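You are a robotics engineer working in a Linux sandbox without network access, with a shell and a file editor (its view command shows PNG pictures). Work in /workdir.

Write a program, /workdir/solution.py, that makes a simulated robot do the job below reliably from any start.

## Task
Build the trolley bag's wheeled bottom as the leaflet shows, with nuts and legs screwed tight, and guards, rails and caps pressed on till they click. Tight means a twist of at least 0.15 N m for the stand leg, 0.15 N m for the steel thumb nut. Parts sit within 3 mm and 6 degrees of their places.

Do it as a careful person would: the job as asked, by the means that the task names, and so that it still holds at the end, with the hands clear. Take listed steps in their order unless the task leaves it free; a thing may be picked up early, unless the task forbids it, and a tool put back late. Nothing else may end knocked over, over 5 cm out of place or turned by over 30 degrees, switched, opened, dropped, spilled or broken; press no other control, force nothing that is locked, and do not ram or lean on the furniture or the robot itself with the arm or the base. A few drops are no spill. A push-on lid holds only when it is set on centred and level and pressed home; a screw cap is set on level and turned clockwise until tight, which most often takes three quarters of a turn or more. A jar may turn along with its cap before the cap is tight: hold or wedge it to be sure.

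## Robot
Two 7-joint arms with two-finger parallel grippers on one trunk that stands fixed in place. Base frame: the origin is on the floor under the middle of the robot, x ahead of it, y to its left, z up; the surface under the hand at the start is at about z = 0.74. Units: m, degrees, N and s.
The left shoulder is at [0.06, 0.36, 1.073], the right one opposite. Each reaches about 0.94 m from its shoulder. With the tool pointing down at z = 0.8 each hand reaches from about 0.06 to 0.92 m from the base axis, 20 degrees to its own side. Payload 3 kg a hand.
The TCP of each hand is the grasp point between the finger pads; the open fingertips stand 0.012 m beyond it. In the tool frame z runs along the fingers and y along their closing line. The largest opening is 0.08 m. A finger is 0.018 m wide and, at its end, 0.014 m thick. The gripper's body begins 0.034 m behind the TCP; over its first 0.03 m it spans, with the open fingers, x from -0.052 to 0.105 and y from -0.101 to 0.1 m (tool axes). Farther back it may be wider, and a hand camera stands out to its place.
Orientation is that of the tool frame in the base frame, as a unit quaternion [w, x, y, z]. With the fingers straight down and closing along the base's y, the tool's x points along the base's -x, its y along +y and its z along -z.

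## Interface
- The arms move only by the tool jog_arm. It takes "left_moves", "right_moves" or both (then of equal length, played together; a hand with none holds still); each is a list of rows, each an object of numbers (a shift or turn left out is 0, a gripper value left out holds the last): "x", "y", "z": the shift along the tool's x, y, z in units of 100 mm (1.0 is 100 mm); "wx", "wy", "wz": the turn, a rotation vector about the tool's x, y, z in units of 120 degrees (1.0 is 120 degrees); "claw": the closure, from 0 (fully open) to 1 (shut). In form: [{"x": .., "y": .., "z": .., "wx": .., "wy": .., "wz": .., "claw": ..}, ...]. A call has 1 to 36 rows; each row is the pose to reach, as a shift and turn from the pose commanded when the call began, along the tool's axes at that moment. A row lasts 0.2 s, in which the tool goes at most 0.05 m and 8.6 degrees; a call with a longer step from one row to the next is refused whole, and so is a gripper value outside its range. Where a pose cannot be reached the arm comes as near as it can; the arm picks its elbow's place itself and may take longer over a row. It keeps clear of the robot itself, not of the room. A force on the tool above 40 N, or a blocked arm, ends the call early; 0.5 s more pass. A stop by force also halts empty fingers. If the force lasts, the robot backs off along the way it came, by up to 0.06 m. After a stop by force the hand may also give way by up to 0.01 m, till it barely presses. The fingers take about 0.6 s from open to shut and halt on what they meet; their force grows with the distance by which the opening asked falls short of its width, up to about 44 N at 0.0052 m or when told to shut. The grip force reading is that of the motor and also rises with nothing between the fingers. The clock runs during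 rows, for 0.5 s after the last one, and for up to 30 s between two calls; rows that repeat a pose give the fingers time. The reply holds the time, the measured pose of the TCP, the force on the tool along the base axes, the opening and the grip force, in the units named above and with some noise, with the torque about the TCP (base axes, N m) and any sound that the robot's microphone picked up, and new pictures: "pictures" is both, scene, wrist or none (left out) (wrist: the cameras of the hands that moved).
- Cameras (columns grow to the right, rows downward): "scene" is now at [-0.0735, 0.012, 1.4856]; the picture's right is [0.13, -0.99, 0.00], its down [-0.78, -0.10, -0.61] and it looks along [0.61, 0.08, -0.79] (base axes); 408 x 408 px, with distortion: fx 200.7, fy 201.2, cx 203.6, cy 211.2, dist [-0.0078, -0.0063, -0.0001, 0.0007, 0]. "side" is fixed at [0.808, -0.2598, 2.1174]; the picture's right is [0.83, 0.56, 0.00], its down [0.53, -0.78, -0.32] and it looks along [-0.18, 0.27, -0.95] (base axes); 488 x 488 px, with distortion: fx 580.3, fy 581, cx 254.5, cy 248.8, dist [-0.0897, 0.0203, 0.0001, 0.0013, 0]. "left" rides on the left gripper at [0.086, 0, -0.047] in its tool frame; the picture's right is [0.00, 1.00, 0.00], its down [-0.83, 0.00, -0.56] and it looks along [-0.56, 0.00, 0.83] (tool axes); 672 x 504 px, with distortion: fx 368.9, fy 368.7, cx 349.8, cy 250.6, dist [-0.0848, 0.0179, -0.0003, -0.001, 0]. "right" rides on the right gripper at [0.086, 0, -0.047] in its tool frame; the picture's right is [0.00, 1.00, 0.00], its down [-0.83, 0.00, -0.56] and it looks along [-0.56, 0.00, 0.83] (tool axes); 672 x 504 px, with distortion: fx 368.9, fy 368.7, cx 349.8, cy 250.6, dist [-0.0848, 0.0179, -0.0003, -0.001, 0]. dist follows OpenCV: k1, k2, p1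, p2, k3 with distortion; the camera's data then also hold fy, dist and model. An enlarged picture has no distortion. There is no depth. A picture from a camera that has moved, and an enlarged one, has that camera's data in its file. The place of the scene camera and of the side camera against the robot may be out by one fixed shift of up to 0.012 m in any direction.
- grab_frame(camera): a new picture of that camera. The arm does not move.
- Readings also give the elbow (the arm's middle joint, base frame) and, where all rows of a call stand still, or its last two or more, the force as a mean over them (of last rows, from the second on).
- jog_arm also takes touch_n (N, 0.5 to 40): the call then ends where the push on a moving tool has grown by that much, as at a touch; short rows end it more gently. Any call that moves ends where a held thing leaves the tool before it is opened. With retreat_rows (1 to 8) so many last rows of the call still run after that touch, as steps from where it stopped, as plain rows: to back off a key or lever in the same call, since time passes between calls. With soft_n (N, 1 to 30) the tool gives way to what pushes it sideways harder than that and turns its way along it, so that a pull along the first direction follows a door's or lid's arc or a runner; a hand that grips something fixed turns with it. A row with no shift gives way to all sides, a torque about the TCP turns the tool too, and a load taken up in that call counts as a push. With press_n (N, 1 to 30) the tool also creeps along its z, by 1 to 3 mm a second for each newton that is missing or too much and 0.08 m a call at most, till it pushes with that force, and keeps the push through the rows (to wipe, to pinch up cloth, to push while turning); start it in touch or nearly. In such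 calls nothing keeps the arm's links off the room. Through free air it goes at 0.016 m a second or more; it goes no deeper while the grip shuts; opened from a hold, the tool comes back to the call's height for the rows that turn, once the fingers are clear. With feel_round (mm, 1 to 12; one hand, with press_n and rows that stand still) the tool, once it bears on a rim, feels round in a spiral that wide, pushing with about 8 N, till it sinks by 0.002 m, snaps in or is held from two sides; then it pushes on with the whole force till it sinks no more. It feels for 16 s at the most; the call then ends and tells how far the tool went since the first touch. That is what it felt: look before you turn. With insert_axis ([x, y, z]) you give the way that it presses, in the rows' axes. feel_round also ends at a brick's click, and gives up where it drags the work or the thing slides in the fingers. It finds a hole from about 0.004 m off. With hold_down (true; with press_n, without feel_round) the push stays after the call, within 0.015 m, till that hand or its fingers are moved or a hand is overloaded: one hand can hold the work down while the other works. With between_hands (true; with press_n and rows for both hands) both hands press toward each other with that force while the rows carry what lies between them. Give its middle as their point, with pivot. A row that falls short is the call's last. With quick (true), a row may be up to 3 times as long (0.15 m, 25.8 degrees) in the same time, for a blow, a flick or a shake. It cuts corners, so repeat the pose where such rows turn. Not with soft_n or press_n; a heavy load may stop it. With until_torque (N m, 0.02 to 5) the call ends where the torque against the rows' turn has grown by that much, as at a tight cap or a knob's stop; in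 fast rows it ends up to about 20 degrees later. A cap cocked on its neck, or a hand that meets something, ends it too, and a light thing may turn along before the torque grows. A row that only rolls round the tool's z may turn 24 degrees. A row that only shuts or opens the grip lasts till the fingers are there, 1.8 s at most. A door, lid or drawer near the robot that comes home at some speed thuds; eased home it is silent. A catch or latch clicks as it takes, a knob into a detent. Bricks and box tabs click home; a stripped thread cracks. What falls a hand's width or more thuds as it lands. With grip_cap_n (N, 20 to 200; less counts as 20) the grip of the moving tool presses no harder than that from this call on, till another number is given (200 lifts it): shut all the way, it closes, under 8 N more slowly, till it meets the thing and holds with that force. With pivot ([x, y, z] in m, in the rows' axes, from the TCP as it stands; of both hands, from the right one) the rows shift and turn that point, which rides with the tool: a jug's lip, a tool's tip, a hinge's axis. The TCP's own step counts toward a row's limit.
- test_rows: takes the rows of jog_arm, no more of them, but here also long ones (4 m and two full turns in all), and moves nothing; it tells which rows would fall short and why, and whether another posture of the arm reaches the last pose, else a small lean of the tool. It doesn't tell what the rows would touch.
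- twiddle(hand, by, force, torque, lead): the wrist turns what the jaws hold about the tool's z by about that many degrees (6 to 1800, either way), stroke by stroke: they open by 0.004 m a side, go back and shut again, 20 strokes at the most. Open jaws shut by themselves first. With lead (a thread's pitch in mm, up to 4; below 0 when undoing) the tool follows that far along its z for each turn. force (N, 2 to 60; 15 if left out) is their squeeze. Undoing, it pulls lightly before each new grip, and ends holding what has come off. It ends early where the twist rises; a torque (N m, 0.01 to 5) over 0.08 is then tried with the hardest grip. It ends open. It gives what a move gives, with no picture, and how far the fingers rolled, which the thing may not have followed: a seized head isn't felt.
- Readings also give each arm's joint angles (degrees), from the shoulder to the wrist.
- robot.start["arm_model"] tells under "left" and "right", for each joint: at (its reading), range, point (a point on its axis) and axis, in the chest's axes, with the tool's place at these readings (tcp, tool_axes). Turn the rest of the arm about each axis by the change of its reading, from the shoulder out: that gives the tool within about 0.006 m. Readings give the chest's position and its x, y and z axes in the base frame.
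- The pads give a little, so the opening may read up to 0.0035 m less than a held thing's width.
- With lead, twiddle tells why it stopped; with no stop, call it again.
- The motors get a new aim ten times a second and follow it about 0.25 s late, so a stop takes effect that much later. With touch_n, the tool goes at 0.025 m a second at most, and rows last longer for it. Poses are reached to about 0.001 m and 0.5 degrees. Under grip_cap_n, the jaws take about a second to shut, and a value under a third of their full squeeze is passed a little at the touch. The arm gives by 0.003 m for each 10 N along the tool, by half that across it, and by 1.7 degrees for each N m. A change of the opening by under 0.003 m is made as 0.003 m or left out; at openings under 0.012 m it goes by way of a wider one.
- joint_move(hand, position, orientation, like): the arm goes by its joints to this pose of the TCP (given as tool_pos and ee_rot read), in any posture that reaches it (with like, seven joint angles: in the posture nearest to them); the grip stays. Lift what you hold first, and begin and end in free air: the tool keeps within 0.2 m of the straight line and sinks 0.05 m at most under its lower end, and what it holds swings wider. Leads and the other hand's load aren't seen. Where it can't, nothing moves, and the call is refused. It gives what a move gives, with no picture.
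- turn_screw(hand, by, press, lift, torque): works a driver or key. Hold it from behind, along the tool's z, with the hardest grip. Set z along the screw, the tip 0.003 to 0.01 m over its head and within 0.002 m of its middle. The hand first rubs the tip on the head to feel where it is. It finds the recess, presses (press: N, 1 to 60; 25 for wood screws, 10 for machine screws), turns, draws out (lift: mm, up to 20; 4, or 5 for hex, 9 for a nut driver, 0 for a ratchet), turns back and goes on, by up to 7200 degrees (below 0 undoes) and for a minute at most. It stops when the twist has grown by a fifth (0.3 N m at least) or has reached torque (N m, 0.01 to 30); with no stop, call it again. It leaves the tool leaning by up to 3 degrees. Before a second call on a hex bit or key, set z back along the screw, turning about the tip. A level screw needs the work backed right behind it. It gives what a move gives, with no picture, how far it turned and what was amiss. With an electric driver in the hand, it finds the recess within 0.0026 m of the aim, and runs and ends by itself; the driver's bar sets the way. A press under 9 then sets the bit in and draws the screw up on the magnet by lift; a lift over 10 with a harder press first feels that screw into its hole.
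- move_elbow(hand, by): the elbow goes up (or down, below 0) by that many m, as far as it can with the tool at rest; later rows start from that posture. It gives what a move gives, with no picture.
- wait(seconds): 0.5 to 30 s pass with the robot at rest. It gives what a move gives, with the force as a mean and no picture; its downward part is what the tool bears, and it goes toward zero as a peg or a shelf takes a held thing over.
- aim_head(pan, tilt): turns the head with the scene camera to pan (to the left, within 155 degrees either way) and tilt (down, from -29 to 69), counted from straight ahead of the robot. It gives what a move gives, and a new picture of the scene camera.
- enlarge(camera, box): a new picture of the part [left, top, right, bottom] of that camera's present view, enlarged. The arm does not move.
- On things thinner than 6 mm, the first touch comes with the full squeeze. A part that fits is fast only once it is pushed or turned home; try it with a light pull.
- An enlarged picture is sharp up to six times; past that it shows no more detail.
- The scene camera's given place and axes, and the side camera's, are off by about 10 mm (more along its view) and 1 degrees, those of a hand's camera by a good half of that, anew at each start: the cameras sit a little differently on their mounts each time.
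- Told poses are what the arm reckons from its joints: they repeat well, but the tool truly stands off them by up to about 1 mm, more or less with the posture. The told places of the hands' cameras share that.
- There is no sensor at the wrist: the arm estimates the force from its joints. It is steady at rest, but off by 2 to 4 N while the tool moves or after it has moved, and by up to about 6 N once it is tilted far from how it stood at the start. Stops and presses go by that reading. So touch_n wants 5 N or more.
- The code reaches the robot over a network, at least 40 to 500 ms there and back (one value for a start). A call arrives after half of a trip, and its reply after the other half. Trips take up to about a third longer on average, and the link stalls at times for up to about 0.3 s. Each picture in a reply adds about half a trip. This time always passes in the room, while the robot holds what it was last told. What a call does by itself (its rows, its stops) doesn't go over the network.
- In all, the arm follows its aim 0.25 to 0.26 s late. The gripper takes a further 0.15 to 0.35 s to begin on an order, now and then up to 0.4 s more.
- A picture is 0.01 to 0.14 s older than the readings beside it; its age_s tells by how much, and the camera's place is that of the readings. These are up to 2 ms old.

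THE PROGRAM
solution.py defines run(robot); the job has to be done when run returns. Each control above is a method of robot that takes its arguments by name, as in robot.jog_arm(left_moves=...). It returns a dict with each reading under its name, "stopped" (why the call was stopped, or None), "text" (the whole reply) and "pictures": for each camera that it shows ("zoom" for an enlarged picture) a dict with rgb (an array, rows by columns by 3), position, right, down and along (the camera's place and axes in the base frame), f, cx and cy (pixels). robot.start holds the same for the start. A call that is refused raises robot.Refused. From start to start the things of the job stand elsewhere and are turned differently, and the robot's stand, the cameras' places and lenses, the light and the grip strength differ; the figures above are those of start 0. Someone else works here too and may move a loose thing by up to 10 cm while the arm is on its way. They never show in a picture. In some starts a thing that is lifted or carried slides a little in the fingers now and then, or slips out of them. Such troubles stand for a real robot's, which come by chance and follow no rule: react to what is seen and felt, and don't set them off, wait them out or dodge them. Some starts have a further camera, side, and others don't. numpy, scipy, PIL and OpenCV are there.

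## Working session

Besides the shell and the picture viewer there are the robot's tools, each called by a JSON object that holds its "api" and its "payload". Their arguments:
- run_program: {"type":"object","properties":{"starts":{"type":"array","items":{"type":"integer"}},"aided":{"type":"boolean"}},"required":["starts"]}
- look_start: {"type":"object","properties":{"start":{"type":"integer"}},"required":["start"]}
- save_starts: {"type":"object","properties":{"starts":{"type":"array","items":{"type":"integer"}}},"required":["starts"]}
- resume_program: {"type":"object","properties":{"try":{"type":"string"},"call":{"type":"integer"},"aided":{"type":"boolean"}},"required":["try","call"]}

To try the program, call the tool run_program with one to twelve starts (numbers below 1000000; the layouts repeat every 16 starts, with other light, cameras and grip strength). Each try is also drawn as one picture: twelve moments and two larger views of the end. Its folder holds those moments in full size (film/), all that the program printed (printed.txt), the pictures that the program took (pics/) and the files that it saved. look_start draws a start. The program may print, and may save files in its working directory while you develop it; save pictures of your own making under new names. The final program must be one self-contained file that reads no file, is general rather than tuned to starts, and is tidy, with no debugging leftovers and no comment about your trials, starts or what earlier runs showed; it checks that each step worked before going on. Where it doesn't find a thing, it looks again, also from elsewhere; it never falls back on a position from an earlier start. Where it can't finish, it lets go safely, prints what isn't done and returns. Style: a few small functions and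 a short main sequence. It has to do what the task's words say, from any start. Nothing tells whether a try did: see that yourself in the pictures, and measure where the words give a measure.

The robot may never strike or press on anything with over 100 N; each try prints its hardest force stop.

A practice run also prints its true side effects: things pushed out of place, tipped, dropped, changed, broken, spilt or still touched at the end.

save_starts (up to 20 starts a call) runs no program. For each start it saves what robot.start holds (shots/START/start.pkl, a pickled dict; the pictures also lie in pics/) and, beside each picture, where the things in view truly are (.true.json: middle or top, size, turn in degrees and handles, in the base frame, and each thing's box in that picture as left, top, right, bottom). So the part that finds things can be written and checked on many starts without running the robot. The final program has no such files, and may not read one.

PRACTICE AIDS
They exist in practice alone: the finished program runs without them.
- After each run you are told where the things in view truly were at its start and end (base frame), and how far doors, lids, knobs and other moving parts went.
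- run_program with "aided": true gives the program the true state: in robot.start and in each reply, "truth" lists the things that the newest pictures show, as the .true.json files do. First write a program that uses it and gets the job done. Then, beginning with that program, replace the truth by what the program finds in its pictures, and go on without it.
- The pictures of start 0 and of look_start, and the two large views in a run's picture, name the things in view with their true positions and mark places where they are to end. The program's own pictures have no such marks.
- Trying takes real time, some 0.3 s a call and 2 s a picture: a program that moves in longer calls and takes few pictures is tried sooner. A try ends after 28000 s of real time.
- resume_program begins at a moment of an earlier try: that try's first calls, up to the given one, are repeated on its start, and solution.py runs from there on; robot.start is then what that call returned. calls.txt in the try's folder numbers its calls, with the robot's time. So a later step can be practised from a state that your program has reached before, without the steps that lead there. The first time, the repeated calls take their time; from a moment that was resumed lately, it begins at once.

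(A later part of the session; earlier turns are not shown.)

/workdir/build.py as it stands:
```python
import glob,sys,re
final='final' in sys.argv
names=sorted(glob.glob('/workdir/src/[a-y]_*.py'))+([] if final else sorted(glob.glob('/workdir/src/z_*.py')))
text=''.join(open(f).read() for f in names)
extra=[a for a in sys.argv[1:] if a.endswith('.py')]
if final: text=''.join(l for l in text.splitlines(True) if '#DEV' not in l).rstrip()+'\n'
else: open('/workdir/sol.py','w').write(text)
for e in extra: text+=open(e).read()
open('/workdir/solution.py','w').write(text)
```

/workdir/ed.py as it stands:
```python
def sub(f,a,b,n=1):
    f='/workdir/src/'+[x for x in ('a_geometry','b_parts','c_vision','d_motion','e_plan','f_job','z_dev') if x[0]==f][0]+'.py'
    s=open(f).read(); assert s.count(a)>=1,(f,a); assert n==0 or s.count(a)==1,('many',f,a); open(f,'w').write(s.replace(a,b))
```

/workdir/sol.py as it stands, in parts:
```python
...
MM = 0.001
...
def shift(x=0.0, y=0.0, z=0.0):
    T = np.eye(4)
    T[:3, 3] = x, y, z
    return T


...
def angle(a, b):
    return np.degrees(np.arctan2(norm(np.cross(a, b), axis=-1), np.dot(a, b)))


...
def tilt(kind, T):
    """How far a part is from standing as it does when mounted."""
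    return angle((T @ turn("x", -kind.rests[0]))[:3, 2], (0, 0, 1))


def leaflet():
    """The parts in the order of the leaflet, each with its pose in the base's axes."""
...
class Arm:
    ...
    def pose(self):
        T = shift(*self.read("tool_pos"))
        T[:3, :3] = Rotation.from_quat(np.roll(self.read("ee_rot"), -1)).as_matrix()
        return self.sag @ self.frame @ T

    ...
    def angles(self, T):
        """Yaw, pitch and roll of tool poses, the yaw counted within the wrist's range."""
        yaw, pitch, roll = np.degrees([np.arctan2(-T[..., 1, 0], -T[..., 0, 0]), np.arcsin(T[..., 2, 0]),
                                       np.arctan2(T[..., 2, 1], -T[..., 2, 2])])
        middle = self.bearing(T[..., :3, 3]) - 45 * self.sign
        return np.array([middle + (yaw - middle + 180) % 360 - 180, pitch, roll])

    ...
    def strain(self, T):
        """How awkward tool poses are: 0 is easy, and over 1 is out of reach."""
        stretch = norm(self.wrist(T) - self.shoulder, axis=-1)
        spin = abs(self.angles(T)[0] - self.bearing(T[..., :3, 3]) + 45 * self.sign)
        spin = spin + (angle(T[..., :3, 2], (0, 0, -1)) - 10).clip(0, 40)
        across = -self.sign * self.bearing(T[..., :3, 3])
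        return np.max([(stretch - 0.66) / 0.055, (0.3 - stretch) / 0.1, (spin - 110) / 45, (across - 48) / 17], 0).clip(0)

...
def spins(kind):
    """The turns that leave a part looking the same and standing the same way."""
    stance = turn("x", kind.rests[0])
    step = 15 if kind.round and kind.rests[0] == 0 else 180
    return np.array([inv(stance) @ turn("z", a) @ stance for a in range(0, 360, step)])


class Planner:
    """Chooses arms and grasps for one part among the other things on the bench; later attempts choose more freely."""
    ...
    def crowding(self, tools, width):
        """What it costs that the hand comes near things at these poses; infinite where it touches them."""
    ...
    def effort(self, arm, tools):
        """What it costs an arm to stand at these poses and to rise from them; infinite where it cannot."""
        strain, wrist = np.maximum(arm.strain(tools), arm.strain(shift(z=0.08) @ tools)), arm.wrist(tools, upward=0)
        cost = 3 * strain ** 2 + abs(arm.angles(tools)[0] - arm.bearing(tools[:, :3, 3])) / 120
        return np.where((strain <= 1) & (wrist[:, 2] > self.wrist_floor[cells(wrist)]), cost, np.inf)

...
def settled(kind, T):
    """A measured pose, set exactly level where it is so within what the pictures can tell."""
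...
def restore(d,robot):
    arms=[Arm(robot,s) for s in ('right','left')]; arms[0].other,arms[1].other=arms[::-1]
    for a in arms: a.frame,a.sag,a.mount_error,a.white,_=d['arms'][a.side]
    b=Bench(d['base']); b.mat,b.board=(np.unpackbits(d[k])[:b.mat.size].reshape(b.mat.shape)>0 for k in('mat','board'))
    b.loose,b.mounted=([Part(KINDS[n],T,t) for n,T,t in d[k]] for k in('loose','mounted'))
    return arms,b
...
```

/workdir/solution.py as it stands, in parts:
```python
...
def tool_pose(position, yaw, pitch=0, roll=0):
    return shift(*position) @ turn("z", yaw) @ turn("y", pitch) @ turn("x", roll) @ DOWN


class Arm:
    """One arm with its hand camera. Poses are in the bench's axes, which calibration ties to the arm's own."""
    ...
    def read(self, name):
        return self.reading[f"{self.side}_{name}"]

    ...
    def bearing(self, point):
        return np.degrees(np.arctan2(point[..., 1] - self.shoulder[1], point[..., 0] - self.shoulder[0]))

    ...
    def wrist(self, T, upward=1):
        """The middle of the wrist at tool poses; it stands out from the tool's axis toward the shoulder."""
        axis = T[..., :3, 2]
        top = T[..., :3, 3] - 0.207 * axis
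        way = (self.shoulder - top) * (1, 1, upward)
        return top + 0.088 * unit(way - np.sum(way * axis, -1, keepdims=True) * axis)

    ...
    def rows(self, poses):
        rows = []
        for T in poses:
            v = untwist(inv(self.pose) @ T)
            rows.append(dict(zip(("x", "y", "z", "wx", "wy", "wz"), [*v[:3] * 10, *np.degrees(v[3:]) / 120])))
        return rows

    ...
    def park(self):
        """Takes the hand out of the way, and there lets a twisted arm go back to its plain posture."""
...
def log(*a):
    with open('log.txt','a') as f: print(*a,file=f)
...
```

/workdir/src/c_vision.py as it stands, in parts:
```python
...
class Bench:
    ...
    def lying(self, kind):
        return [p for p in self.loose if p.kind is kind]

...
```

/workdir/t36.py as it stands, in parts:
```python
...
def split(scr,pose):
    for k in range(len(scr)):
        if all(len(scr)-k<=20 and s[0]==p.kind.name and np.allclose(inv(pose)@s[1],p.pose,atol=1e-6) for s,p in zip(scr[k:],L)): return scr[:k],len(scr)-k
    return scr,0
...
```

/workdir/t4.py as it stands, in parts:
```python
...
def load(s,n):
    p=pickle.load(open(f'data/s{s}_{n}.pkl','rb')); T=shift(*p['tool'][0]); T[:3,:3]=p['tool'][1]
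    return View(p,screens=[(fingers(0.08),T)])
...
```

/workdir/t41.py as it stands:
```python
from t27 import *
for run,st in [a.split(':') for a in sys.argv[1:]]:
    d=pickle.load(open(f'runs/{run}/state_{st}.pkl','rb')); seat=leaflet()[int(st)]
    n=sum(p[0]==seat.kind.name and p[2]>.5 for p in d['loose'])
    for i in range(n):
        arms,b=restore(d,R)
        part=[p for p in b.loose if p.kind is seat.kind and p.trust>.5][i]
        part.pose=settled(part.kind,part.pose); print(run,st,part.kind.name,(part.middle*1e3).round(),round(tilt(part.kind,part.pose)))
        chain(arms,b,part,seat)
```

View /workdir/v/a.png

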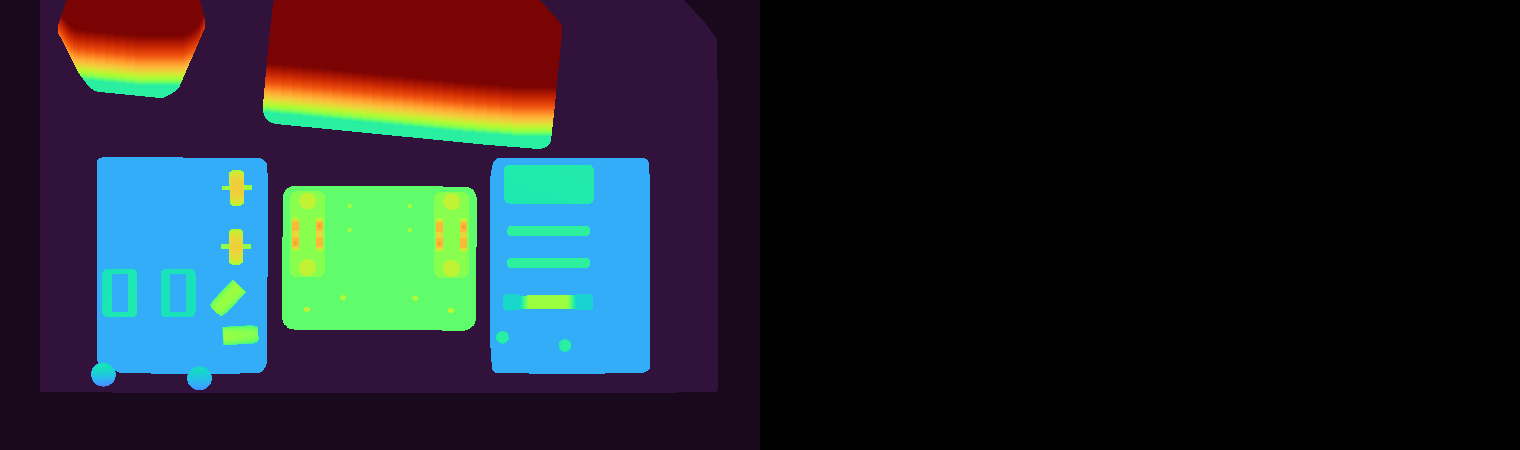

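```bash
cd /workdir; python3 - <<'E'
from ed import sub
sub('b','''    drop: float = 0  # how far above its place it may be let go
''','''    drop: float = 0  # how far above its place it may be let go
    aside: float = 0  # how far off its middle it may be gripped
''')
sub('b','((2, 0, 58, 5),), 11.5, drop=6)','((2, 0, 58, 5),), 11.5, drop=6, aside=28)')
sub('b','7.5, False, "click"),','7.5, False, "click", aside=36),')
sub('e','''    for (n, (z, yaw, width, over)), lean, roll in product(enumerate(kind.holds), leans, rolls):''','''    offsets = sorted({0, kind.aside, -kind.aside})
    for (n, (z, yaw, width, over)), lean, roll, x in product(enumerate(kind.holds), leans, rolls, offsets):''')
sub('e','upright @ shift(z=height * MM) @','upright @ shift(x * MM, 0, height * MM) @')
sub('e','width, cost + 3 * n + abs(roll))','width, cost + 3 * n + abs(roll) + 8 * (x != 0))')
E
python3 build.py; cat > t42.py <<'E'
from t27 import *
run,st,i=sys.argv[1].split(':'); d=pickle.load(open(f'runs/{run}/state_{st}.pkl','rb')); seat=leaflet()[int(st)]
arms,b=restore(d,R); part=b.lying(seat.kind)[int(i)]; part.pose=settled(part.kind,part.pose); P=Planner(arms,b,part); print(part.middle,tilt(part.kind,part.pose))
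for g in P.grasps:
    tools=part.pose@P.spins@g.tool; lean=angle(tools[:,:3,2],(0,0,-1)); ok=(lean<64)&(abs(tools[:,2,1])<.62)
    if not ok.any(): continue
    c=P.crowding(tools,g.width); e=[P.effort(a,tools) for a in arms]
    for k in np.flatnonzero(ok&(c<99)):
        if arms[1].strain(tools[k])<1.3: print(g.cost,arms[1].angles(tools[k]).round(),c[k],[round(a.strain(tools[k]),2) for a in arms],[round(x[k],1) for x in e])
E
python3 t42.py 022_start25:12:1 | head -30; python3 t41.py 022_start25:6 022_start25:7 022_start22:6 022_start22:7
```

```text
[0.30586877 0.33545889 0.74610811] 15.696595512381542
7 [ -9. -15.   4.] 5.0 [1.34, 1.29] [inf, inf]
7 [-189.   15.   -4.] 5.0 [1.34, 1.29] [inf, inf]
2.4 [-173.   46.   -0.] 5.0 [1.35, 1.19] [inf, inf]
022_start25 6 kick plate [ 597. -187.  756.] 0
      cost 29.7 direct 30.4 start 10.0 finish 0.4 2
   right False pick [ 90. -20.   0.] place [ -0. -20.   0.] [-6.  0.  2.] tilt 0 gc 8 0 1.0s
      cost 8.0 direct 8.0 start 2.7 finish 0.4 0
   left True pick [-0. -0.  0.] place [-90.  -0.   0.] [62. -0.  2.] tilt 0 gc 2.4 0 0.5s
022_start25 7 rail [ 526. -185.  752.] 0
      cost 4.5 direct 4.5 start 1.6 finish 0.4 0
   left True pick [-90.  -0.   0.] place [-90.  -0.   0.] [80. -0. 10.] tilt 0 gc 1.2 0 0.5s
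022_start25 7 rail [ 478. -185.  753.] 0
      cost 4.6 direct 4.6 start 1.7 finish 0.4 0
   right True pick [90. -0.  0.] place [90. -0.  0.] [80. -0. 10.] tilt 0 gc 1.2 0 0.5s
022_start22 6 kick plate [ 846. -136.  756.] 0
      cost 29.9 direct 47.3 start 10.2 finish 0.6 3
   right False pick [ 90. -20.  -3.] place [ -4. -20.  -3.] [-6. -0.  2.] tilt 0 gc 5.4 0 0.9s
      cost 8.0 direct 8.0 start 2.5 finish 0.6 0
   left True pick [-4. -0.  0.] place [-94.  -0.   0.] [62.  0.  2.] tilt 0 gc 2.4 0 0.5s
022_start22 7 rail [ 775. -136.  755.] 0
      cost 12.3 direct 17.0 start 0.7 finish 0.6 5
   right False pick [90. -0.  0.] place [86. -0.  0.] [-90.   0.   6.] tilt 0 gc 0 0 1.2s
      cost 1.2 direct 1.2 start 0.3 finish 0.6 0
   left True pick [-94.  -0.   0.] place [-94.  -0.   0.] [80.  0. 10.] tilt 0 gc 0 0 0.5s
022_start22 7 rail [ 725. -137.  757.] 15
      cost 11.5 direct 11.5 start 4.0 finish 0.6 0
   left True pick [-90.  -1.  15.] place [-94.  -0.   0.] [80.  0. 10.] tilt 0 gc 2.4 0 0.6s
```

```bash
cd /workdir; cat > e20.py <<'E'
def run(robot):
    arms=[Arm(robot,"right"),Arm(robot,"left")]; arms[0].other,arms[1].other=arms[::-1]
    for a in arms: a.park(); log(a.read('joint angles'),a.read('elbow'))
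    a=arms[1]
    def test(a,T):
        path=a.path([shift(z=max(0,.88-T[2,3]))@T,T])
        r=robot.test_rows(**{a.side+'_moves':a.rows(path[:36])})
        txt=' '.join(l for l in r['text'].split('\n') if not l.startswith(('left_','right_','left j','right j','chest','head','time')))
        log(a.side,(T[:3,3]*1e3).round(),a.angles(T).round(),'stretch',round(norm(a.wrist(T)-a.shoulder),3),'bearing',round(a.bearing(T[:3,3])),len(path),txt[:200])
    for x in (.33,.30,.27,.24):
        for yaw,pitch in ((0,0),(0,15),(0,-15),(-90,0),(60,0)):
            test(a,tool_pose((x,.335,.76),yaw,pitch))
    a=arms[0]
    for x in (.30,.36,.45):
        for y in (.0,.1,.2,.3):
            b=a.bearing(np.array([x,y,0]))
            for yaw,pitch in ((b,0),(b-60,0),(b,25)):
                test(a,tool_pose((x,y,.77 if not pitch else .88),yaw,pitch))
E
python3 build.py e20.py; tail -5 solution.py
```

```text
    for x in (.30,.36,.45):
        for y in (.0,.1,.2,.3):
            b=a.bearing(np.array([x,y,0]))
            for yaw,pitch in ((b,0),(b-60,0),(b,25)):
                test(a,tool_pose((x,y,.77 if not pitch else .88),yaw,pitch))
```

{"api": "run_program", "payload": {"starts": [25], "aided": true}}

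```text
start 25: the program ran to its end; ended at 35 s after 58 calls; force stops 0; side effects: none; picture: runs/023_start25/film.png
truly, at the start (base frame, m): wheel cradle middle [0.626, 0.449, 0.772], turned 77.0 degrees; trolley wheel middle [0.59, 0.282, 0.776], turned 9.0 degrees; red leg collar middle [0.31, 0.481, 0.752], turned -145.0 degrees; wheel cradle middle [0.565, 0.37, 0.772], turned -90.0 degrees; trolley wheel middle [0.5, 0.282, 0.776], turned 9.0 degrees; red leg collar middle [0.305, 0.336, 0.75], turned -41.0 degrees; kick plate middle [0.595, -0.185, 0.758], turned -90.0 degrees; teal grab handle middle [0.419, -0.185, 0.762], turned -90.0 degrees; steel thumb nut middle [0.388, -0.366, 0.746], turned 117.0 degrees; steel thumb nut middle [0.556, -0.331, 0.754], turned -85.0 degrees; steel thumb nut middle [0.49, -0.364, 0.746], turned -99.0 degrees; steel thumb nut middle [0.618, -0.305, 0.754], turned 173.0 degrees; red wheel guard middle [0.432, 0.458, 0.752], turned -90.0 degrees; red wheel guard middle [0.432, 0.37, 0.752], turned -90.0 degrees; stand leg middle [0.423, 0.296, 0.762], turned 135.0 degrees; stand leg middle [0.368, 0.277, 0.762], turned -85.0 degrees
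truly, at the end (base frame, m): wheel cradle middle [0.626, 0.449, 0.772], turned 77.0 degrees; trolley wheel middle [0.59, 0.282, 0.776], turned 9.0 degrees; red leg collar middle [0.31, 0.481, 0.752], turned -145.0 degrees; wheel cradle middle [0.565, 0.37, 0.772], turned -90.0 degrees; trolley wheel middle [0.5, 0.282, 0.776], turned 9.0 degrees; red leg collar middle [0.305, 0.336, 0.75], turned -41.0 degrees; kick plate middle [0.595, -0.185, 0.758], turned -90.0 degrees; teal grab handle middle [0.419, -0.185, 0.762], turned -90.0 degrees; steel thumb nut middle [0.388, -0.366, 0.746], turned 117.0 degrees; steel thumb nut middle [0.556, -0.331, 0.754], turned -85.0 degrees; steel thumb nut middle [0.49, -0.364, 0.746], turned -99.0 degrees; steel thumb nut middle [0.618, -0.305, 0.754], turned 173.0 degrees; red wheel guard middle [0.432, 0.458, 0.752], turned -90.0 degrees; red wheel guard middle [0.432, 0.37, 0.752], turned -90.0 degrees; stand leg middle [0.423, 0.296, 0.762], turned 135.0 degrees; stand leg middle [0.368, 0.277, 0.762], turned -85.0 degrees
```

```bash
cd /workdir; cut -c1-260 runs/023_start25/log.txt
```

```text
   . 4.0 r 12  [ 359.8 -559.4  999.9] [-19.9   0.2  -0.2] [0.7, 0.4, -0.2] 0.0 0.0801 J -8 -31 -26 157 -17 52 -1 E 1.38
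[-8.1, -30.6, -26.3, 157.3, -16.8, 52.0, -0.8] [-0.041, -0.383, 1.3831]
   . 6.5 l 7  [ 359.7  560.4 1000.2] [19.9 -0.4  0.1] [-1.2, -1.6, 0.1] 0.2 0.0801 J -18 -29 -17 158 -10 50 -6 E 1.39
[-17.8, -29.1, -16.6, 157.9, -10.3, 50.4, -5.9] [-0.028, 0.3572, 1.3879]
left [330. 335. 760.] [ 0. -0.  0.] stretch 0.212 bearing -5 9 every row is in reach
left [330. 335. 760.] [ 0. 15.  0.] stretch 0.256 bearing -5 9 every row is in reach
left [330. 335. 760.] [  0. -15.   0.] stretch 0.19 bearing -5 9 left hand would fall short: row 4, 5, 6, 7, 8, 9 (row 4: joint 2, 4 at its end (1 is at the shoulder); short by 0.006 m and 1.0 degrees; another posture of the arm reaches the last pose)
left [330. 335. 760.] [-90.  -0.   0.] stretch 0.212 bearing -5 17 every row is in reach
left [330. 335. 760.] [60. -0.  0.] stretch 0.212 bearing -5 9 every row is in reach
left [300. 335. 760.] [ 0. -0.  0.] stretch 0.186 bearing -6 9 left hand would fall short: row 5, 6, 7, 8, 9 (row 5: joint 2, 4 at its end (1 is at the shoulder); short by 0.007 m and 1.0 degrees; another posture of the arm reaches the last pose)
left [300. 335. 760.] [ 0. 15.  0.] stretch 0.228 bearing -6 9 every row is in reach
left [300. 335. 760.] [  0. -15.   0.] stretch 0.17 bearing -6 9 left hand would fall short: row 4, 5, 6, 7, 8, 9 (row 4: joint 2, 4 at its end (1 is at the shoulder); short by 0.031 m and 3.0 degrees; another posture of the arm reaches the last pose)
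left [300. 335. 760.] [-90.  -0.   0.] stretch 0.186 bearing -6 17 left hand would fall short: row 12, 13, 14, 15, 16, 17 (row 12: joint 2, 4 at its end (1 is at the shoulder); short by 0.01 m and 4.0 degrees; another posture of the arm reaches the last pose)
left [300. 335. 760.] [60. -0.  0.] stretch 0.186 bearing -6 9 left hand would fall short: row 5, 6, 7, 8, 9 (row 5: joint 2, 4 at its end (1 is at the shoulder); short by 0.007 m and 1.0 degrees; another posture of the arm reaches the last pose)
left [270. 335. 760.] [ 0. -0.  0.] stretch 0.163 bearing -7 10 left hand would fall short: row 5, 6, 7, 8, 9, 10 (row 5: joint 2, 4 at its end (1 is at the shoulder); short by 0.019 m and 1.0 degrees; another posture of the arm reaches the last pose)
left [270. 335. 760.] [ 0. 15.  0.] stretch 0.201 bearing -7 10 every row is in reach
left [270. 335. 760.] [  0. -15.   0.] stretch 0.154 bearing -7 10 left hand would fall short: row 4, 5, 6, 7, 8, 9, 10 (row 4: the arm would meet the robot's body; short by 0.037 m and 3.0 degrees; no clear posture reaches the last pose from here; it does wit
left [270. 335. 760.] [-90.  -0.   0.] stretch 0.163 bearing -7 17 left hand would fall short: row 10, 11, 12, 13, 14, 15, 16, 17 (row 10: joint 2, 4 at its end (1 is at the shoulder); short by 0.018 m and 7.0 degrees; another posture of the arm reaches the la
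left [270. 335. 760.] [60. -0.  0.] stretch 0.163 bearing -7 10 left hand would fall short: row 5, 6, 7, 8, 9, 10 (row 5: joint 2, 4 at its end (1 is at the shoulder); short by 0.019 m and 3.0 degrees; another posture of the arm reaches the last pose)
left [240. 335. 760.] [ 0. -0.  0.] stretch 0.141 bearing -8 10 left hand would fall short: row 4, 5, 6, 7, 8, 9, 10 (row 4: the arm would meet the robot's body; short by 0.02 m and 1.0 degrees; no clear posture reaches the last pose from here; it does with th
left [240. 335. 760.] [ 0. 15.  0.] stretch 0.175 bearing -8 10 left hand would fall short: row 6, 7, 8, 9, 10 (row 6: joint 2, 4 at its end (1 is at the shoulder); short by 0.011 m and 1.0 degrees; another posture of the arm reaches the last pose)
left [240. 335. 760.] [  0. -15.   0.] stretch 0.142 bearing -8 10 left hand would fall short: row 3, 4, 5, 6, 7, 8, 9, 10 (row 3: the arm would meet the robot's body; short by 0.009 m and 1.0 degrees; no clear posture reaches the last pose from here; it does 
left [240. 335. 760.] [-90.  -0.   0.] stretch 0.141 bearing -8 17 left hand would fall short: row 8, 9, 10, 11, 12, 13, 14, 15, 16, 17 (row 8: the arm would meet the robot's body; short by 0.02 m and 8.0 degrees; no clear posture reaches the last pose from he
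left [240. 335. 760.] [60. -0.  0.] stretch 0.141 bearing -8 10 left hand would fall short: row 4, 5, 6, 7, 8, 9, 10 (row 4: the arm would meet the robot's body; short by 0.02 m and 3.0 degrees; no clear posture reaches the last pose from here; it does with th
right [300.   0. 770.] [56. -0.  0.] stretch 0.358 bearing 56 16 every row is in reach
right [300.   0. 770.] [-4. -0.  0.] stretch 0.358 bearing 56 16 every row is in reach
right [300.   0. 880.] [56. 25.  0.] stretch 0.442 bearing 56 14 every row is in reach
right [300. 100. 770.] [62. -0.  0.] stretch 0.441 bearing 62 18 every row is in reach
right [300. 100. 770.] [ 2. -0.  0.] stretch 0.441 bearing 62 18 every row is in reach
right [300. 100. 880.] [62. 25.  0.] stretch 0.528 bearing 62 16 every row is in reach
right [300. 200. 770.] [67. -0.  0.] stretch 0.53 bearing 67 21 every row is in reach
right [300. 200. 770.] [ 7. -0.  0.] stretch 0.53 bearing 67 21 every row is in reach
right [300. 200. 880.] [67. 25.  0.] stretch 0.618 bearing 67 19 every row is in reach
right [300. 300. 770.] [70. -0.  0.] stretch 0.622 bearing 70 23 every row is in reach
right [300. 300. 770.] [10. -0.  0.] stretch 0.622 bearing 70 23 every row is in reach
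right [300. 300. 880.] [70. 25.  0.] stretch 0.711 bearing 70 21 every row is in reach
right [360.   0. 770.] [50. -0.  0.] stretch 0.393 bearing 50 16 every row is in reach
right [360.   0. 770.] [-10.  -0.   0.] stretch 0.393 bearing 50 16 every row is in reach
right [360.   0. 880.] [50. 25.  0.] stretch 0.477 bearing 50 14 every row is in reach
right [360. 100. 770.] [57. -0.  0.] stretch 0.471 bearing 57 18 every row is in reach
right [360. 100. 770.] [-3. -0.  0.] stretch 0.471 bearing 57 18 every row is in reach
right [360. 100. 880.] [57. 25.  0.] stretch 0.558 bearing 57 16 every row is in reach
right [360. 200. 770.] [62. -0.  0.] stretch 0.556 bearing 62 21 every row is in reach
right [360. 200. 770.] [ 2. -0.  0.] stretch 0.556 bearing 62 21 every row is in reach
right [360. 200. 880.] [62. 25.  0.] stretch 0.644 bearing 62 19 every row is in reach
right [360. 300. 770.] [66. -0.  0.] stretch 0.644 bearing 66 23 every row is in reach
right [360. 300. 770.] [ 6. -0.  0.] stretch 0.644 bearing 66 23 every row is in reach
right [360. 300. 880.] [66. 25.  0.] stretch 0.733 bearing 66 21 right hand would fall short: row 20, 21 (row 20: the arm is stretched; short by 0.014 m and 1.0 degrees; no clear posture reaches the last pose from here; it does with the tool turned by [27.0, 9
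right [450.   0. 770.] [43. -0.  0.] stretch 0.453 bearing 43 16 every row is in reach
right [450.   0. 770.] [-17.  -0.   0.] stretch 0.453 bearing 43 16 every row is in reach
right [450.   0. 880.] [43. 25.  0.] stretch 0.539 bearing 43 14 every row is in reach
right [450. 100. 770.] [50. -0.  0.] stretch 0.524 bearing 50 19 every row is in reach
right [450. 100. 770.] [-10.  -0.   0.] stretch 0.524 bearing 50 19 every row is in reach
right [450. 100. 880.] [50. 25.  0.] stretch 0.612 bearing 50 17 every row is in reach
right [450. 200. 770.] [55. -0.  0.] stretch 0.602 bearing 55 21 every row is in reach
right [450. 200. 770.] [-5. -0.  0.] stretch 0.602 bearing 55 21 every row is in reach
right [450. 200. 880.] [55. 25.  0.] stretch 0.691 bearing 55 19 every row is in reach
right [450. 300. 770.] [59. -0.  0.] stretch 0.685 bearing 59 23 every row is in reach
right [450. 300. 770.] [-1. -0.  0.] stretch 0.685 bearing 59 23 every row is in reach
right [450. 300. 880.] [59. 25.  0.] stretch 0.775 bearing 59 21 right hand would fall short: row 19, 20, 21 (row 19: the arm is stretched; short by 0.012 m and 1.0 degrees; no clear posture reaches the last pose from here; it does with the tool turned by [26.
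```

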